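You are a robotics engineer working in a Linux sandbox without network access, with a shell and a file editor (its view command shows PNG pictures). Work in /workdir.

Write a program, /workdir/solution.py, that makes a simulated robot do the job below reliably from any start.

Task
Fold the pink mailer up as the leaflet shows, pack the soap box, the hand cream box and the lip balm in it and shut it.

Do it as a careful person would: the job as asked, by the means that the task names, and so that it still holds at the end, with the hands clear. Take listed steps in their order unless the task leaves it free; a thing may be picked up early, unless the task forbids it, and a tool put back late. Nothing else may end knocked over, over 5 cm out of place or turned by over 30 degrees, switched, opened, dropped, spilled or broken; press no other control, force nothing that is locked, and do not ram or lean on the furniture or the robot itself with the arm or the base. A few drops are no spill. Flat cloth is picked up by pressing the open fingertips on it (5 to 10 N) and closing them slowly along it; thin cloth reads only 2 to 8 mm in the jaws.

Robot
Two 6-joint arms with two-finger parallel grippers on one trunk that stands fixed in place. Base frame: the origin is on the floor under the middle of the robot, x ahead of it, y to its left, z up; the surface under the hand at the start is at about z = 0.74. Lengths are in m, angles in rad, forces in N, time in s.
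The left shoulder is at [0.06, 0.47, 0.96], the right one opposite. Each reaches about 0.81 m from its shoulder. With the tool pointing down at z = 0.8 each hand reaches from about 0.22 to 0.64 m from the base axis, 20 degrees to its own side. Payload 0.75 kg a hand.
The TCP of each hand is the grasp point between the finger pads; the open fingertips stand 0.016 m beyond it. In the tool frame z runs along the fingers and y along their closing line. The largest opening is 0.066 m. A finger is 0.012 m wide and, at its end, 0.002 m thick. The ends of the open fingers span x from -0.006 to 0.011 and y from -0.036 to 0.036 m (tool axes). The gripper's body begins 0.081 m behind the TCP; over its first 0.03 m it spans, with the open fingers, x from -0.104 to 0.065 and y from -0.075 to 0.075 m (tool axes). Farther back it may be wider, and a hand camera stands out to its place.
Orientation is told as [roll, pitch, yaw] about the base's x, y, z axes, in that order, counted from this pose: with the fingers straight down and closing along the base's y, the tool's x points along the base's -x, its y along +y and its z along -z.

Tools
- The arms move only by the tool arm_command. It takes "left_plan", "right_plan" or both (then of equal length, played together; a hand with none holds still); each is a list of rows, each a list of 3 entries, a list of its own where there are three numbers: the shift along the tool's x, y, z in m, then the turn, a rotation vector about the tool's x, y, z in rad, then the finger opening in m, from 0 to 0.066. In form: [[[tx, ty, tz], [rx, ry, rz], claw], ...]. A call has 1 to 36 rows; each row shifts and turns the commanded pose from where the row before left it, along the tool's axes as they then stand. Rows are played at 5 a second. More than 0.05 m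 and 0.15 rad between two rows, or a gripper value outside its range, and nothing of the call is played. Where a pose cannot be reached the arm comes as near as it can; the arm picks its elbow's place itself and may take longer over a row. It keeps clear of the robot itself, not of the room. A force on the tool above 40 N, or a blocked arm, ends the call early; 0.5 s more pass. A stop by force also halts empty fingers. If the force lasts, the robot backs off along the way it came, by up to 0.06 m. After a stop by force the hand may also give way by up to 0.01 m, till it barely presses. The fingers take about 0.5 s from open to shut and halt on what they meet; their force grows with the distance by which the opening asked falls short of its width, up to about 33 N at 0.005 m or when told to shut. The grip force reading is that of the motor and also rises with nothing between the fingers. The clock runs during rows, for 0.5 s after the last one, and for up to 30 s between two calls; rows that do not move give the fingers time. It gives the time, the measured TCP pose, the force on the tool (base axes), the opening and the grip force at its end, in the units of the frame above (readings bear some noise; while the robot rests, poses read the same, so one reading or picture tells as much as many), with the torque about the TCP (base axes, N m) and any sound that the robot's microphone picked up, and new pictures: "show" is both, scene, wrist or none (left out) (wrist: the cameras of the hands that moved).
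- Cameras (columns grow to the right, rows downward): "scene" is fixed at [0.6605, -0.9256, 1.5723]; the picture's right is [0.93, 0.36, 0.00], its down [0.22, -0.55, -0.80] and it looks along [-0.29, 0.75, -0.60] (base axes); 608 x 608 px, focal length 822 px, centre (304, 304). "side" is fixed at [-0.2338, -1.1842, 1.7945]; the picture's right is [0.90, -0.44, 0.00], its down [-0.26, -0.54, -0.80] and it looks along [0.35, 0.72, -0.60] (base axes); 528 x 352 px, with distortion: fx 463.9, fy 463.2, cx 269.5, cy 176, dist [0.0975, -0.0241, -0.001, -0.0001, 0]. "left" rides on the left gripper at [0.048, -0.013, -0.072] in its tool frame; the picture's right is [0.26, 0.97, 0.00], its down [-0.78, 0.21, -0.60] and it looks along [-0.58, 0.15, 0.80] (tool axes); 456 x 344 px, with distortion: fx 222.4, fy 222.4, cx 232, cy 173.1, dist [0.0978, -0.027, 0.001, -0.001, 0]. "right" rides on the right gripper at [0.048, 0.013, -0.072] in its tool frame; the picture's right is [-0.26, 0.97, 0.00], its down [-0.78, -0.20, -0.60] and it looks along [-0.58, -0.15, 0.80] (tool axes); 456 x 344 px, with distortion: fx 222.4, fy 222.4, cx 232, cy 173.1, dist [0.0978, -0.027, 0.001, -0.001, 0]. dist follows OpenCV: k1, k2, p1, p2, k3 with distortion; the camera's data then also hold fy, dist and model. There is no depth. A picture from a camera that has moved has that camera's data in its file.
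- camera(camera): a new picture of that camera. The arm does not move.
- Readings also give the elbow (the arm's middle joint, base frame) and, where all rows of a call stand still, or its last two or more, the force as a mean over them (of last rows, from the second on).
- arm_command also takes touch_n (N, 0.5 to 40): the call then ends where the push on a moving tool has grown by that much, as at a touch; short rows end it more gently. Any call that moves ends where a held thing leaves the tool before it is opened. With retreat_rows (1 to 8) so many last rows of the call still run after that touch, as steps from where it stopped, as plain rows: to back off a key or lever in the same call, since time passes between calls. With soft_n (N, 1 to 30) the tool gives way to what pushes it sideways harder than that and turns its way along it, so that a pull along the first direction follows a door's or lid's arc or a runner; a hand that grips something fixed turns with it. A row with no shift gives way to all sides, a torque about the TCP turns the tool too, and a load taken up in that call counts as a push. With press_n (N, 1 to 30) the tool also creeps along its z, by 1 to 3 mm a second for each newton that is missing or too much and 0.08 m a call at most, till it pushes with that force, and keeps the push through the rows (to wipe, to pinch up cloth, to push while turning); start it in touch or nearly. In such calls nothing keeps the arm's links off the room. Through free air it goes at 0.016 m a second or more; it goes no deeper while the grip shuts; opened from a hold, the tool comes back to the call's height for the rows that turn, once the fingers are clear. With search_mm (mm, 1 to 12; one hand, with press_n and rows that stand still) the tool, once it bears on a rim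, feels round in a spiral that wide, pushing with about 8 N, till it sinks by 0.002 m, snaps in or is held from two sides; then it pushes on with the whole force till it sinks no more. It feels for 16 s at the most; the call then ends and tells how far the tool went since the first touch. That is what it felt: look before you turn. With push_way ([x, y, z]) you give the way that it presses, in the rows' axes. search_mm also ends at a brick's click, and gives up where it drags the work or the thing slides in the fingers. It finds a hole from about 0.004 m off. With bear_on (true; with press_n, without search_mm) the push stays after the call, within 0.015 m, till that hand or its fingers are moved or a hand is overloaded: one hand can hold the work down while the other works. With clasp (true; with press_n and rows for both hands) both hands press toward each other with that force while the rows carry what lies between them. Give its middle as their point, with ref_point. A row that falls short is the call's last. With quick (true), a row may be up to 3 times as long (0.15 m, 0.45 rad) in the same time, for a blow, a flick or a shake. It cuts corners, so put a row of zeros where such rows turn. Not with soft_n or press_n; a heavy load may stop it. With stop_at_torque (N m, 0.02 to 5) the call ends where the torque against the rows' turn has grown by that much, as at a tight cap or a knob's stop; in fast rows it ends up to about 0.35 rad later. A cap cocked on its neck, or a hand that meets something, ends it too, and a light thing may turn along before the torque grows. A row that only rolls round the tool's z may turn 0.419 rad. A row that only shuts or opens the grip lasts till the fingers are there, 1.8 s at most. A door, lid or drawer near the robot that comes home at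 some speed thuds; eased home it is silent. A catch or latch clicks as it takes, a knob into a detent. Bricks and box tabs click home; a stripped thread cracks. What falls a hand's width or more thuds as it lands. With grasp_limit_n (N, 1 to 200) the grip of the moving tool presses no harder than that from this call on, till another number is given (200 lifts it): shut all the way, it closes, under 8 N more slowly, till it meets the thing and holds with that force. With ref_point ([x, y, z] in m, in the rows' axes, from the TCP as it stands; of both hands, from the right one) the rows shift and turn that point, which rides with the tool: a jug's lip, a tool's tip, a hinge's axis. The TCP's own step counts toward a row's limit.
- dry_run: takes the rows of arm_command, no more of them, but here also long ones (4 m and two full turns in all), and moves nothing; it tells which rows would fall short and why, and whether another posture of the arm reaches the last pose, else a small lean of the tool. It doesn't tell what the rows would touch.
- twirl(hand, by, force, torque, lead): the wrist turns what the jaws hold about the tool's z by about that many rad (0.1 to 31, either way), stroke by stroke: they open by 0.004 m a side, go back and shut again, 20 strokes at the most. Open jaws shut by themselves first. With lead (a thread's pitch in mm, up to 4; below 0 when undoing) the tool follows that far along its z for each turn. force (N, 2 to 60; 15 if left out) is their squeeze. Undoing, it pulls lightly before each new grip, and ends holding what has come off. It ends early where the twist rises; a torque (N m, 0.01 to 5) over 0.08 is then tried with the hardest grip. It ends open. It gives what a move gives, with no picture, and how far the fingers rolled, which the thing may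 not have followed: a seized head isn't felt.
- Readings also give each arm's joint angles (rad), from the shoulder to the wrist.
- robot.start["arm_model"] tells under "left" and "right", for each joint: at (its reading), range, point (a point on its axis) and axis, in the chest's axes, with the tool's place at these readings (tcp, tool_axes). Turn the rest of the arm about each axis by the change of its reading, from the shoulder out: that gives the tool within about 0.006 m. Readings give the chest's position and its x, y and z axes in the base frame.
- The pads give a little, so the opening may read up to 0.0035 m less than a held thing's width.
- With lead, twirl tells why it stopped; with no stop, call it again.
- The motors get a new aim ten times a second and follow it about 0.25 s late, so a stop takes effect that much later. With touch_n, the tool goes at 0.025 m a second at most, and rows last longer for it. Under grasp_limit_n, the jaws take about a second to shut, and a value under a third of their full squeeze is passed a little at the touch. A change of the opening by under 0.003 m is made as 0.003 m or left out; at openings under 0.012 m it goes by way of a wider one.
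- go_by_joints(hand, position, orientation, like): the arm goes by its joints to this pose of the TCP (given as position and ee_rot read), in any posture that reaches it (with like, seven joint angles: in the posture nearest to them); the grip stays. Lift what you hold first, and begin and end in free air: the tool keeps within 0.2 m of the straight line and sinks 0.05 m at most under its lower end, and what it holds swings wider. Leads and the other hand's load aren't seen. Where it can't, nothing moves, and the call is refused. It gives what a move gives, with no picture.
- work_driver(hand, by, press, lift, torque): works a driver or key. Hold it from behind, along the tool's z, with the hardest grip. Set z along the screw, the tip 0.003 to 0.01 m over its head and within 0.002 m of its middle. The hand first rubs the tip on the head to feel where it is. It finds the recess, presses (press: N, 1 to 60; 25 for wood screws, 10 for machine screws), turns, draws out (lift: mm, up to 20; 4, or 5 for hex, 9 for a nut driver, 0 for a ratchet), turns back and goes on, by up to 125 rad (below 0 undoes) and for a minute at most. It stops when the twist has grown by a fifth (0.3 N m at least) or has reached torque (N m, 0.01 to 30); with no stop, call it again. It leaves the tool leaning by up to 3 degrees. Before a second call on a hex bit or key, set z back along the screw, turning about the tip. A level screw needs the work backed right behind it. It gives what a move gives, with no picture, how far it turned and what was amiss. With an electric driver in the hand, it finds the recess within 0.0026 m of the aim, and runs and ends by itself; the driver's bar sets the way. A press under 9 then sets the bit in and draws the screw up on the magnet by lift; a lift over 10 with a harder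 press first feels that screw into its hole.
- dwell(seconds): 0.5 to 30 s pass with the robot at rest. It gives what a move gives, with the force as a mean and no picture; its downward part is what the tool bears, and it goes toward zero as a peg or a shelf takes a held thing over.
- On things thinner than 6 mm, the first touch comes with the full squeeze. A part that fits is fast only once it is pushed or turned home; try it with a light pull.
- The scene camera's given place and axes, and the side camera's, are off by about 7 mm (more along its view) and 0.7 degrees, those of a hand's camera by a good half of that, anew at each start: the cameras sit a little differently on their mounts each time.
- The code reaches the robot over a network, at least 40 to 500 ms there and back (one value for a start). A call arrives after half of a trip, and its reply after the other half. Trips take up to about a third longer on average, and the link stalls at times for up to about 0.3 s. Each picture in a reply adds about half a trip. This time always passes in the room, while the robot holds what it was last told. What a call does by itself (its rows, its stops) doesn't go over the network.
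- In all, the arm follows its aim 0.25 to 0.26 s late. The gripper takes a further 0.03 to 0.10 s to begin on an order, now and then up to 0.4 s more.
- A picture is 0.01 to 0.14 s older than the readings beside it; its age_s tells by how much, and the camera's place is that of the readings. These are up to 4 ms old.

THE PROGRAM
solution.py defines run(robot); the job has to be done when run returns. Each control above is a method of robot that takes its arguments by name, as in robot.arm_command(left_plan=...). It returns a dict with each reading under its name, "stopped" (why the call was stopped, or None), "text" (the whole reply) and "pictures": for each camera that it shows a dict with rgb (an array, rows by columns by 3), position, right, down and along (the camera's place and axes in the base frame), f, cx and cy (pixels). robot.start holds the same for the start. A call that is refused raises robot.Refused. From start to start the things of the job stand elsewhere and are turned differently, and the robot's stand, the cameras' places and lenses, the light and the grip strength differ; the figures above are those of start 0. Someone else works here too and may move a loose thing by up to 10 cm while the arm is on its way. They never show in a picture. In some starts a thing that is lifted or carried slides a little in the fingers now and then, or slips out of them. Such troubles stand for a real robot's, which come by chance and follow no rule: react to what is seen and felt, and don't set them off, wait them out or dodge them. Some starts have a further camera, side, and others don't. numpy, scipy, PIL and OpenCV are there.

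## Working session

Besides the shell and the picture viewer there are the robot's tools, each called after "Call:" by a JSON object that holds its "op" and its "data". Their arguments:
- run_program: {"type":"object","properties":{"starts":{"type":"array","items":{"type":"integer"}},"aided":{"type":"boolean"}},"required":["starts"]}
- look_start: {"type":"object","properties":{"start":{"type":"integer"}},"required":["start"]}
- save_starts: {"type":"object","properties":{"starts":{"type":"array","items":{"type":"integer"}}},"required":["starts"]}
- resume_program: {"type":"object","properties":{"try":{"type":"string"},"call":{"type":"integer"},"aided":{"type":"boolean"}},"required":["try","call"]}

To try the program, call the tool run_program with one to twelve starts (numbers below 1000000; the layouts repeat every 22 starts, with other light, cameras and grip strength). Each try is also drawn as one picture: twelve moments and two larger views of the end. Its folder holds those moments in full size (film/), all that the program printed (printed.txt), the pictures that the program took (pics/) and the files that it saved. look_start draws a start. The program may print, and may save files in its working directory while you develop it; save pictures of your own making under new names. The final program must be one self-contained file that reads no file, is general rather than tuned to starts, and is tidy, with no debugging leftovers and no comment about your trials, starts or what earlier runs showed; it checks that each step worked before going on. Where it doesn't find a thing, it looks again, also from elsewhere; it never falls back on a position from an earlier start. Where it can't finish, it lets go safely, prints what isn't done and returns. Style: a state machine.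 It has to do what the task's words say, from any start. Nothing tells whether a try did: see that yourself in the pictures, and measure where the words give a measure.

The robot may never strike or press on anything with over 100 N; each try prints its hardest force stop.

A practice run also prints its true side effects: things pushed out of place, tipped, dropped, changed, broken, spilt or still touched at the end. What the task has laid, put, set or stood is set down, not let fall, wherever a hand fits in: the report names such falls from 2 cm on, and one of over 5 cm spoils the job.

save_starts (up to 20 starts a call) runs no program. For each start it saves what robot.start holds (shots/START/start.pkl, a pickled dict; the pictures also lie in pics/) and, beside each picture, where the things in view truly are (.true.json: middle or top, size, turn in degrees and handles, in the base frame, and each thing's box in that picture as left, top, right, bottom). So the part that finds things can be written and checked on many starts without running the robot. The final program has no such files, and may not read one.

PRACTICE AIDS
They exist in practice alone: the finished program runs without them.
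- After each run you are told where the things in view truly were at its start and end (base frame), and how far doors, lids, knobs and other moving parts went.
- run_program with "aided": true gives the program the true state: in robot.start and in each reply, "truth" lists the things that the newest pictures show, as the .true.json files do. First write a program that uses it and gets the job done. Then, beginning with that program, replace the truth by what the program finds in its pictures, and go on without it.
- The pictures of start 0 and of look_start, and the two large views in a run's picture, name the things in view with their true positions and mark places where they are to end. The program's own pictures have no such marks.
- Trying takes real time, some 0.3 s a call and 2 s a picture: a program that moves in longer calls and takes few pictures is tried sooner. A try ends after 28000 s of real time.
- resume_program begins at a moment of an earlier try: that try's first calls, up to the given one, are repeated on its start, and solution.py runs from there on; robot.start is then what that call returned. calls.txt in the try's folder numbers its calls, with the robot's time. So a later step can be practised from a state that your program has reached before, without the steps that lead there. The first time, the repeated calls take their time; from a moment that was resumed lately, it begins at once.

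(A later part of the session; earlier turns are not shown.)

View /workdir/v/m.png

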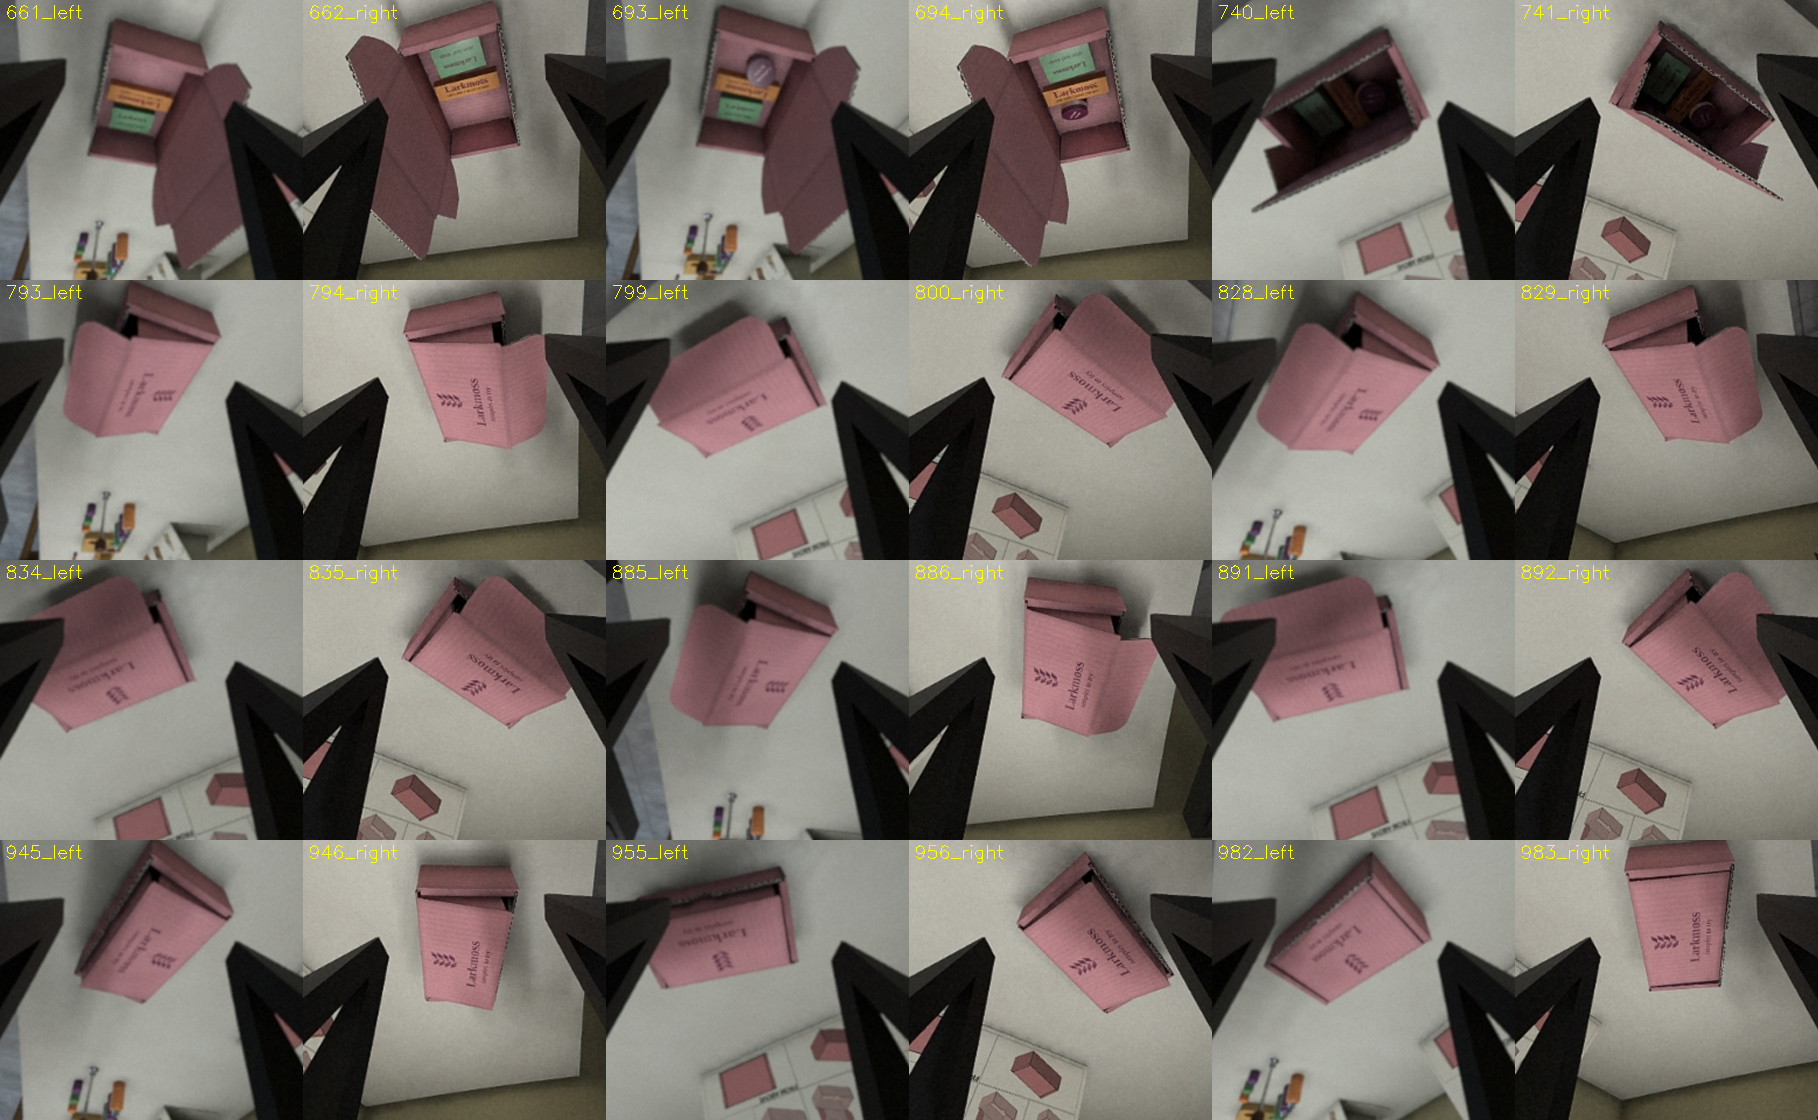

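View /workdir/v/m2.png

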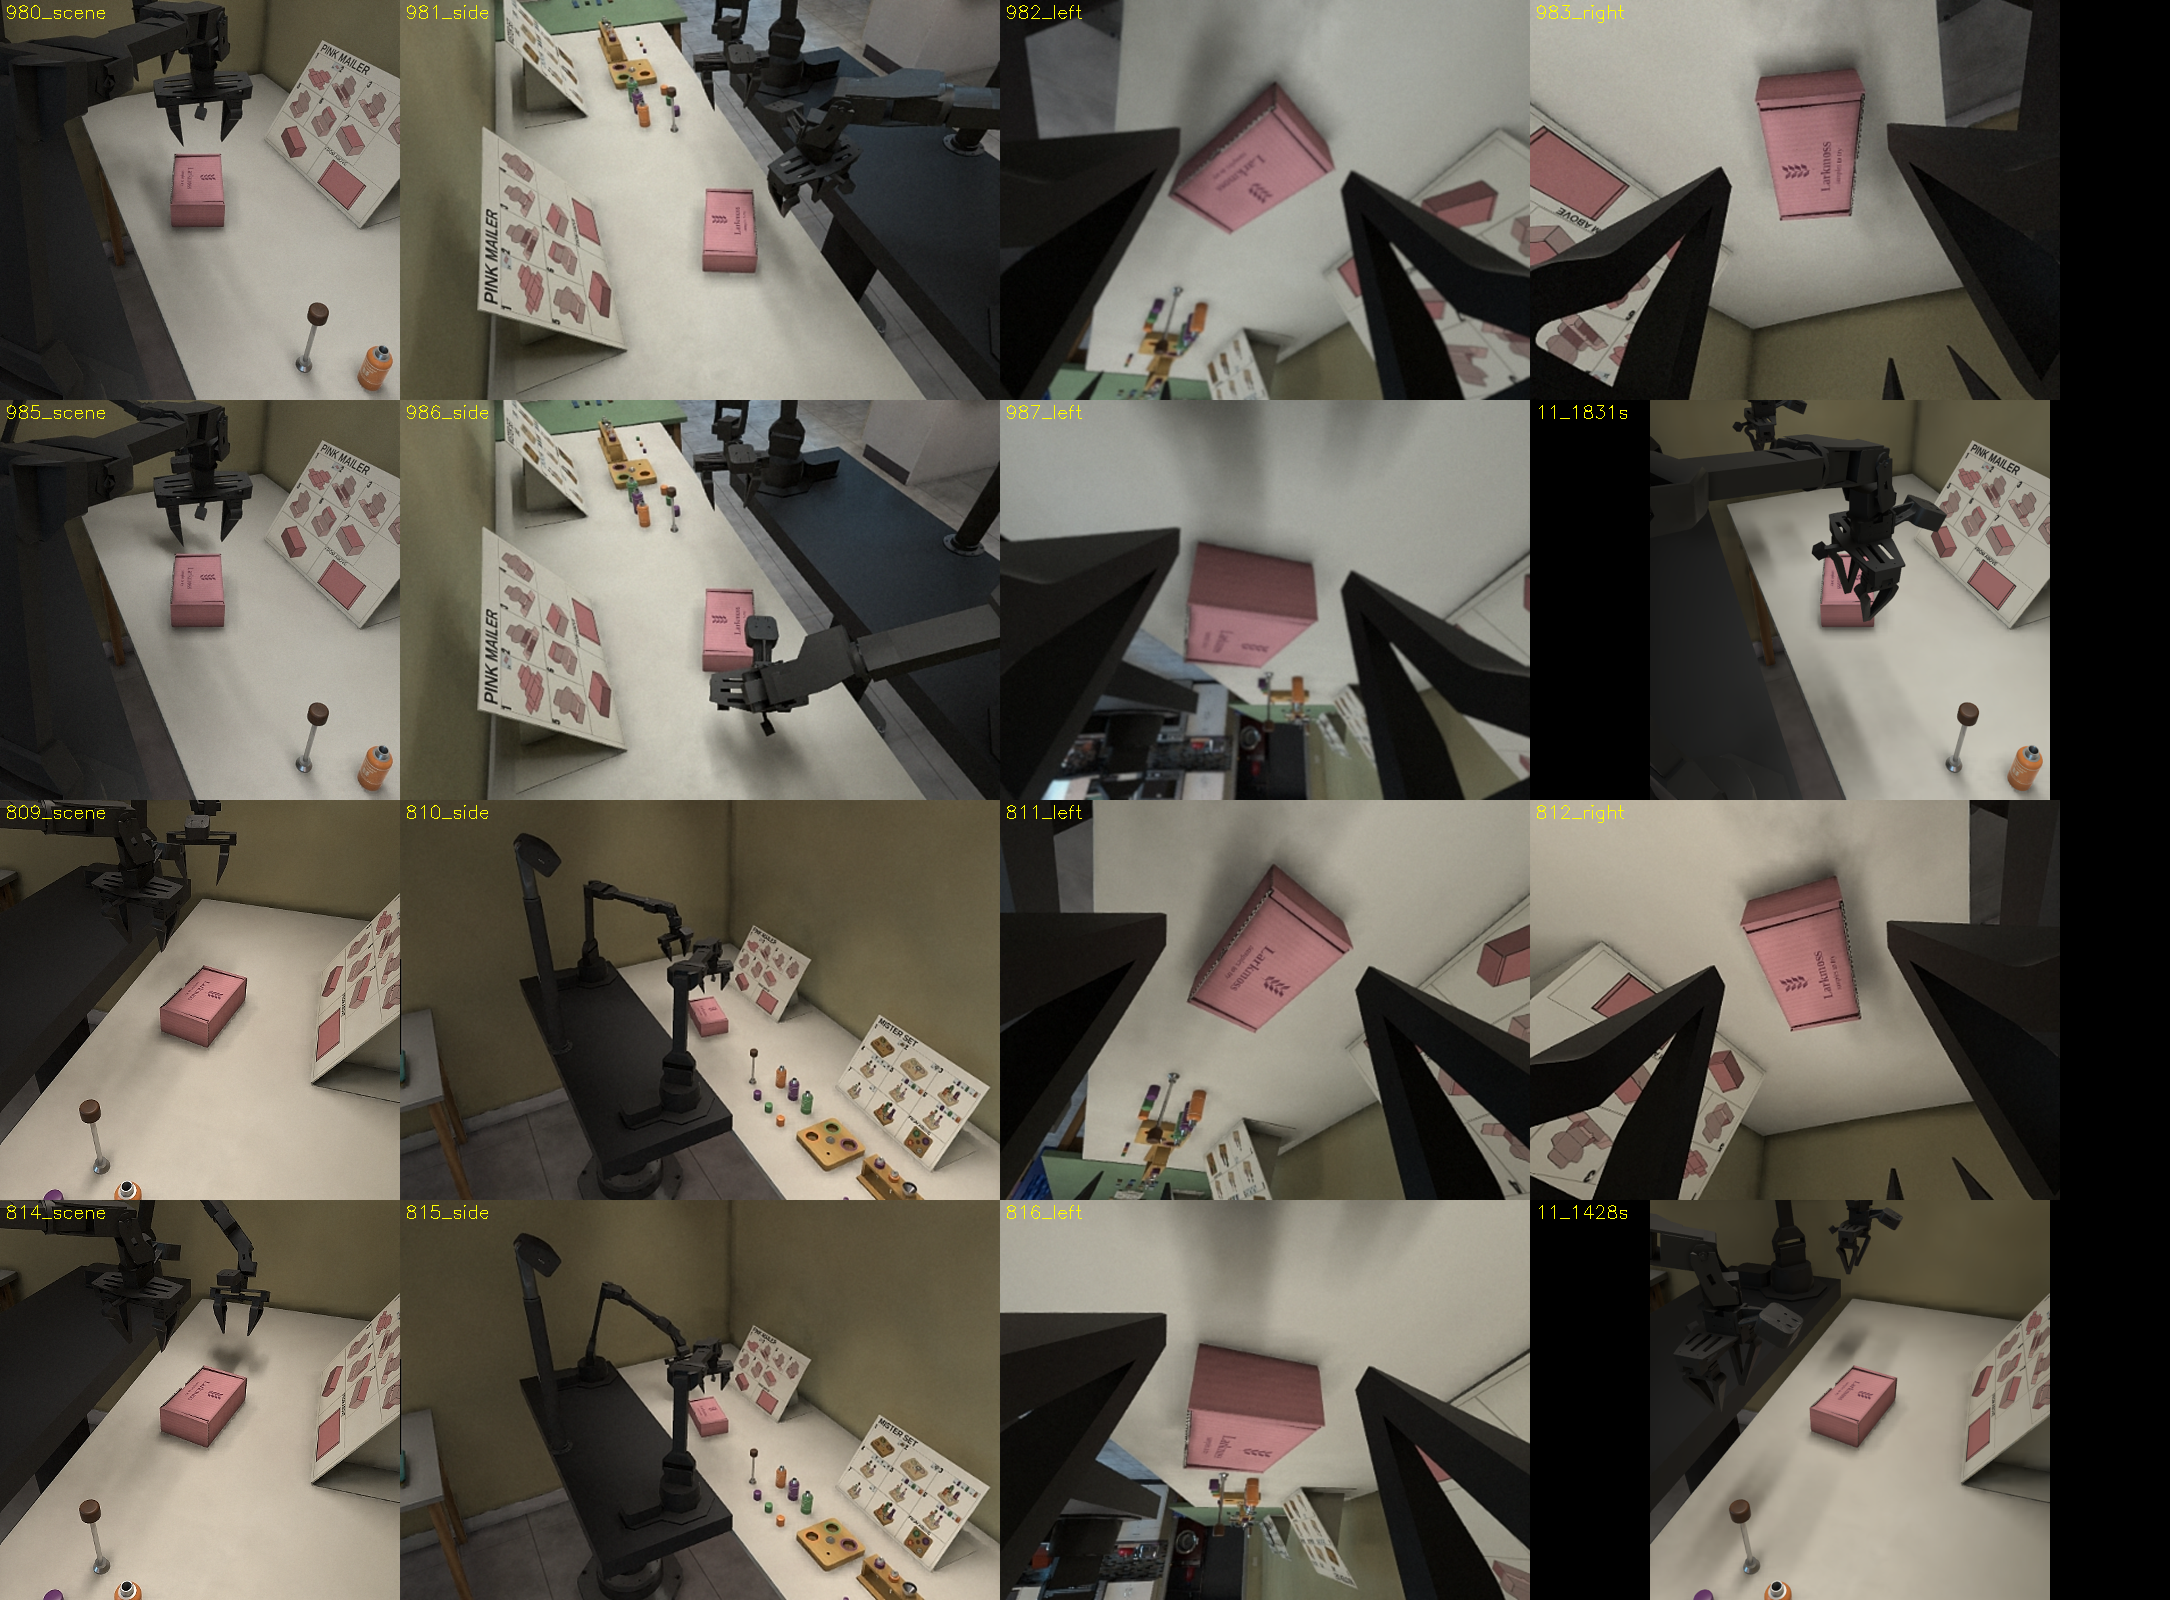

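```bash
cd /workdir && for d in runs/099_*; do cmp -s $d/solution.py solution.py && echo -n "same " || echo -n "DIFF "; done; echo; python -m py_compile solution.py && echo compiles; grep -nE '^\s*(import|from) ' solution.py; echo --; grep -nE '\bopen\(|imread|imwrite|pickle|np\.load|np\.save|truth|aided|TODO|debug' solution.py; echo --; grep -nE 'print\(' solution.py; echo --; grep -niE '(#|""").*(trial|earlier run|start [0-9]|practice)' solution.py; echo --; tail -75 solution.py
```

```text
same same same same same same same same same same same 
compiles
8:import re
9:from collections import Counter
10:from contextlib import suppress
11:from functools import partial
12:from itertools import islice, product
13:from typing import Callable, NamedTuple
15:import cv2
16:import numpy as np
17:from scipy import ndimage
18:from scipy.optimize import least_squares
19:from scipy.spatial import KDTree
20:from scipy.spatial.transform import Rotation
--
--
2032:            print(f'{self.state}: {trouble}')
2045:            print('Not done:', ', '.join(list(states)[list(states).index(self.state):]))
--
--
        """A wall that is not locked springs open. One that stands without a click is pressed once more before it counts."""
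        names = [f'{arm.hand} {part}' for part in WALL]
        sprung = [(outer, top, inner) for outer in range(10, 81, 10) for top, inner in ((0, 0), (32, 12), (56, 8), (44, 62))]
        self.look_around({'back': (62, 92), 'lid': (-15, 5), names[0]: (80, 100)},
                         shapes=[dict(zip(names, folds)) for folds in sprung + [(90, 90, 90)]])
        if self.mailer.folds[names[0]] < 80:
            self.locked.discard(arm)
        elif arm in self.locked or self.attempt and self.mailer.folds[names[2]] > 80:
            self.note_locked(arm)
        return arm in self.locked

    def is_packed(self, name):
        views = self.look_around({'lid': (-15, 5), 'left wing': (0, 20), 'right wing': (-5, 10)})
        if seen_in_box(views, name, self.mailer):
            self.packed.add(name)
        return name in self.packed

    def wings_are_in(self):
        self.look_around({'lid': (-12, 90), 'left wing': (0, 90), 'right wing': (0, 90)}, from_front=True)
        return not self.wings_out()

    def wings_out(self):
        lid, wing = self.mailer.folds['lid'], min(self.mailer.folds[f'{hand} wing'] for hand in SIDE)
        return lid < 24 or wing < (72 if lid < 62 else 35)

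    def fold_wings_if_out(self):
        if self.wings_out():
            self.fold_wings()

    def lid_is_shut(self):
        self.look_around({'lid': (20, 92), 'tuck': (-6, 108)})
        if self.mailer.folds['lid'] > 75:
            views = self.look_from(self.left, 0.003, {'lid': (75, 95)}, slope=0.55)
            self.mailer = max((self.mailer.folded({'lid': angle}) for angle in range(71, 92, 4)), key=partial(overlap, views))
        return self.mailer.folds['lid'] > 88 and self.mailer.folds['tuck'] > 75

    def back_off(self):
        """Sets down what is held, lets go of the card and draws both hands clear."""
        loaded = self.hands.loaded
        if loaded and loaded.gap > 0.01:
            with suppress(*self.troubles):
                self.hands.go(loaded, loaded.aim._replace(point=vec(*loaded.aim.point[:2], TABLE + 0.003)), step=0.01, touch_n=8)
        self.hands.loaded = None
        for arm in sorted(self.arms, key=lambda arm: -arm.aim.push[2]):
            near = np.vstack([face_points(self.mailer), self.obstacles()]) if self.mailer else PLATFORM
            with suppress(*self.troubles):
                if arm.where().clearance(near) < 0.03 or arm.where().point[2] < TABLE + 0.08:
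                    self.withdraw(arm, arm.gap + 0.012 * (arm.gap > 0.0008), 0.09)
            with suppress(*self.troubles):
                if self.mailer:
                    self.move_clear(arm, self.parked(arm), (0.12, 0.25))

    def guarded(self, action):
        """Gives the action's result; after a mishap it backs off instead."""
        try:
            return action()
        except self.troubles as trouble:
            print(f'{self.state}: {trouble}')
            self.back_off()
            return None

    def run(self):
        states = self.states()
        while self.state != 'done' and self.tries[self.state] < TRIES:
            state, self.attempt = states[self.state], self.tries[self.state]
            self.tries[self.state] += 1
            self.guarded(state.act)
            self.state = state.then if self.guarded(state.check) else state.otherwise or self.state
        self.back_off()
        if self.state != 'done':
            print('Not done:', ', '.join(list(states)[list(states).index(self.state):]))


def run(robot):
    Job(robot).run()
```

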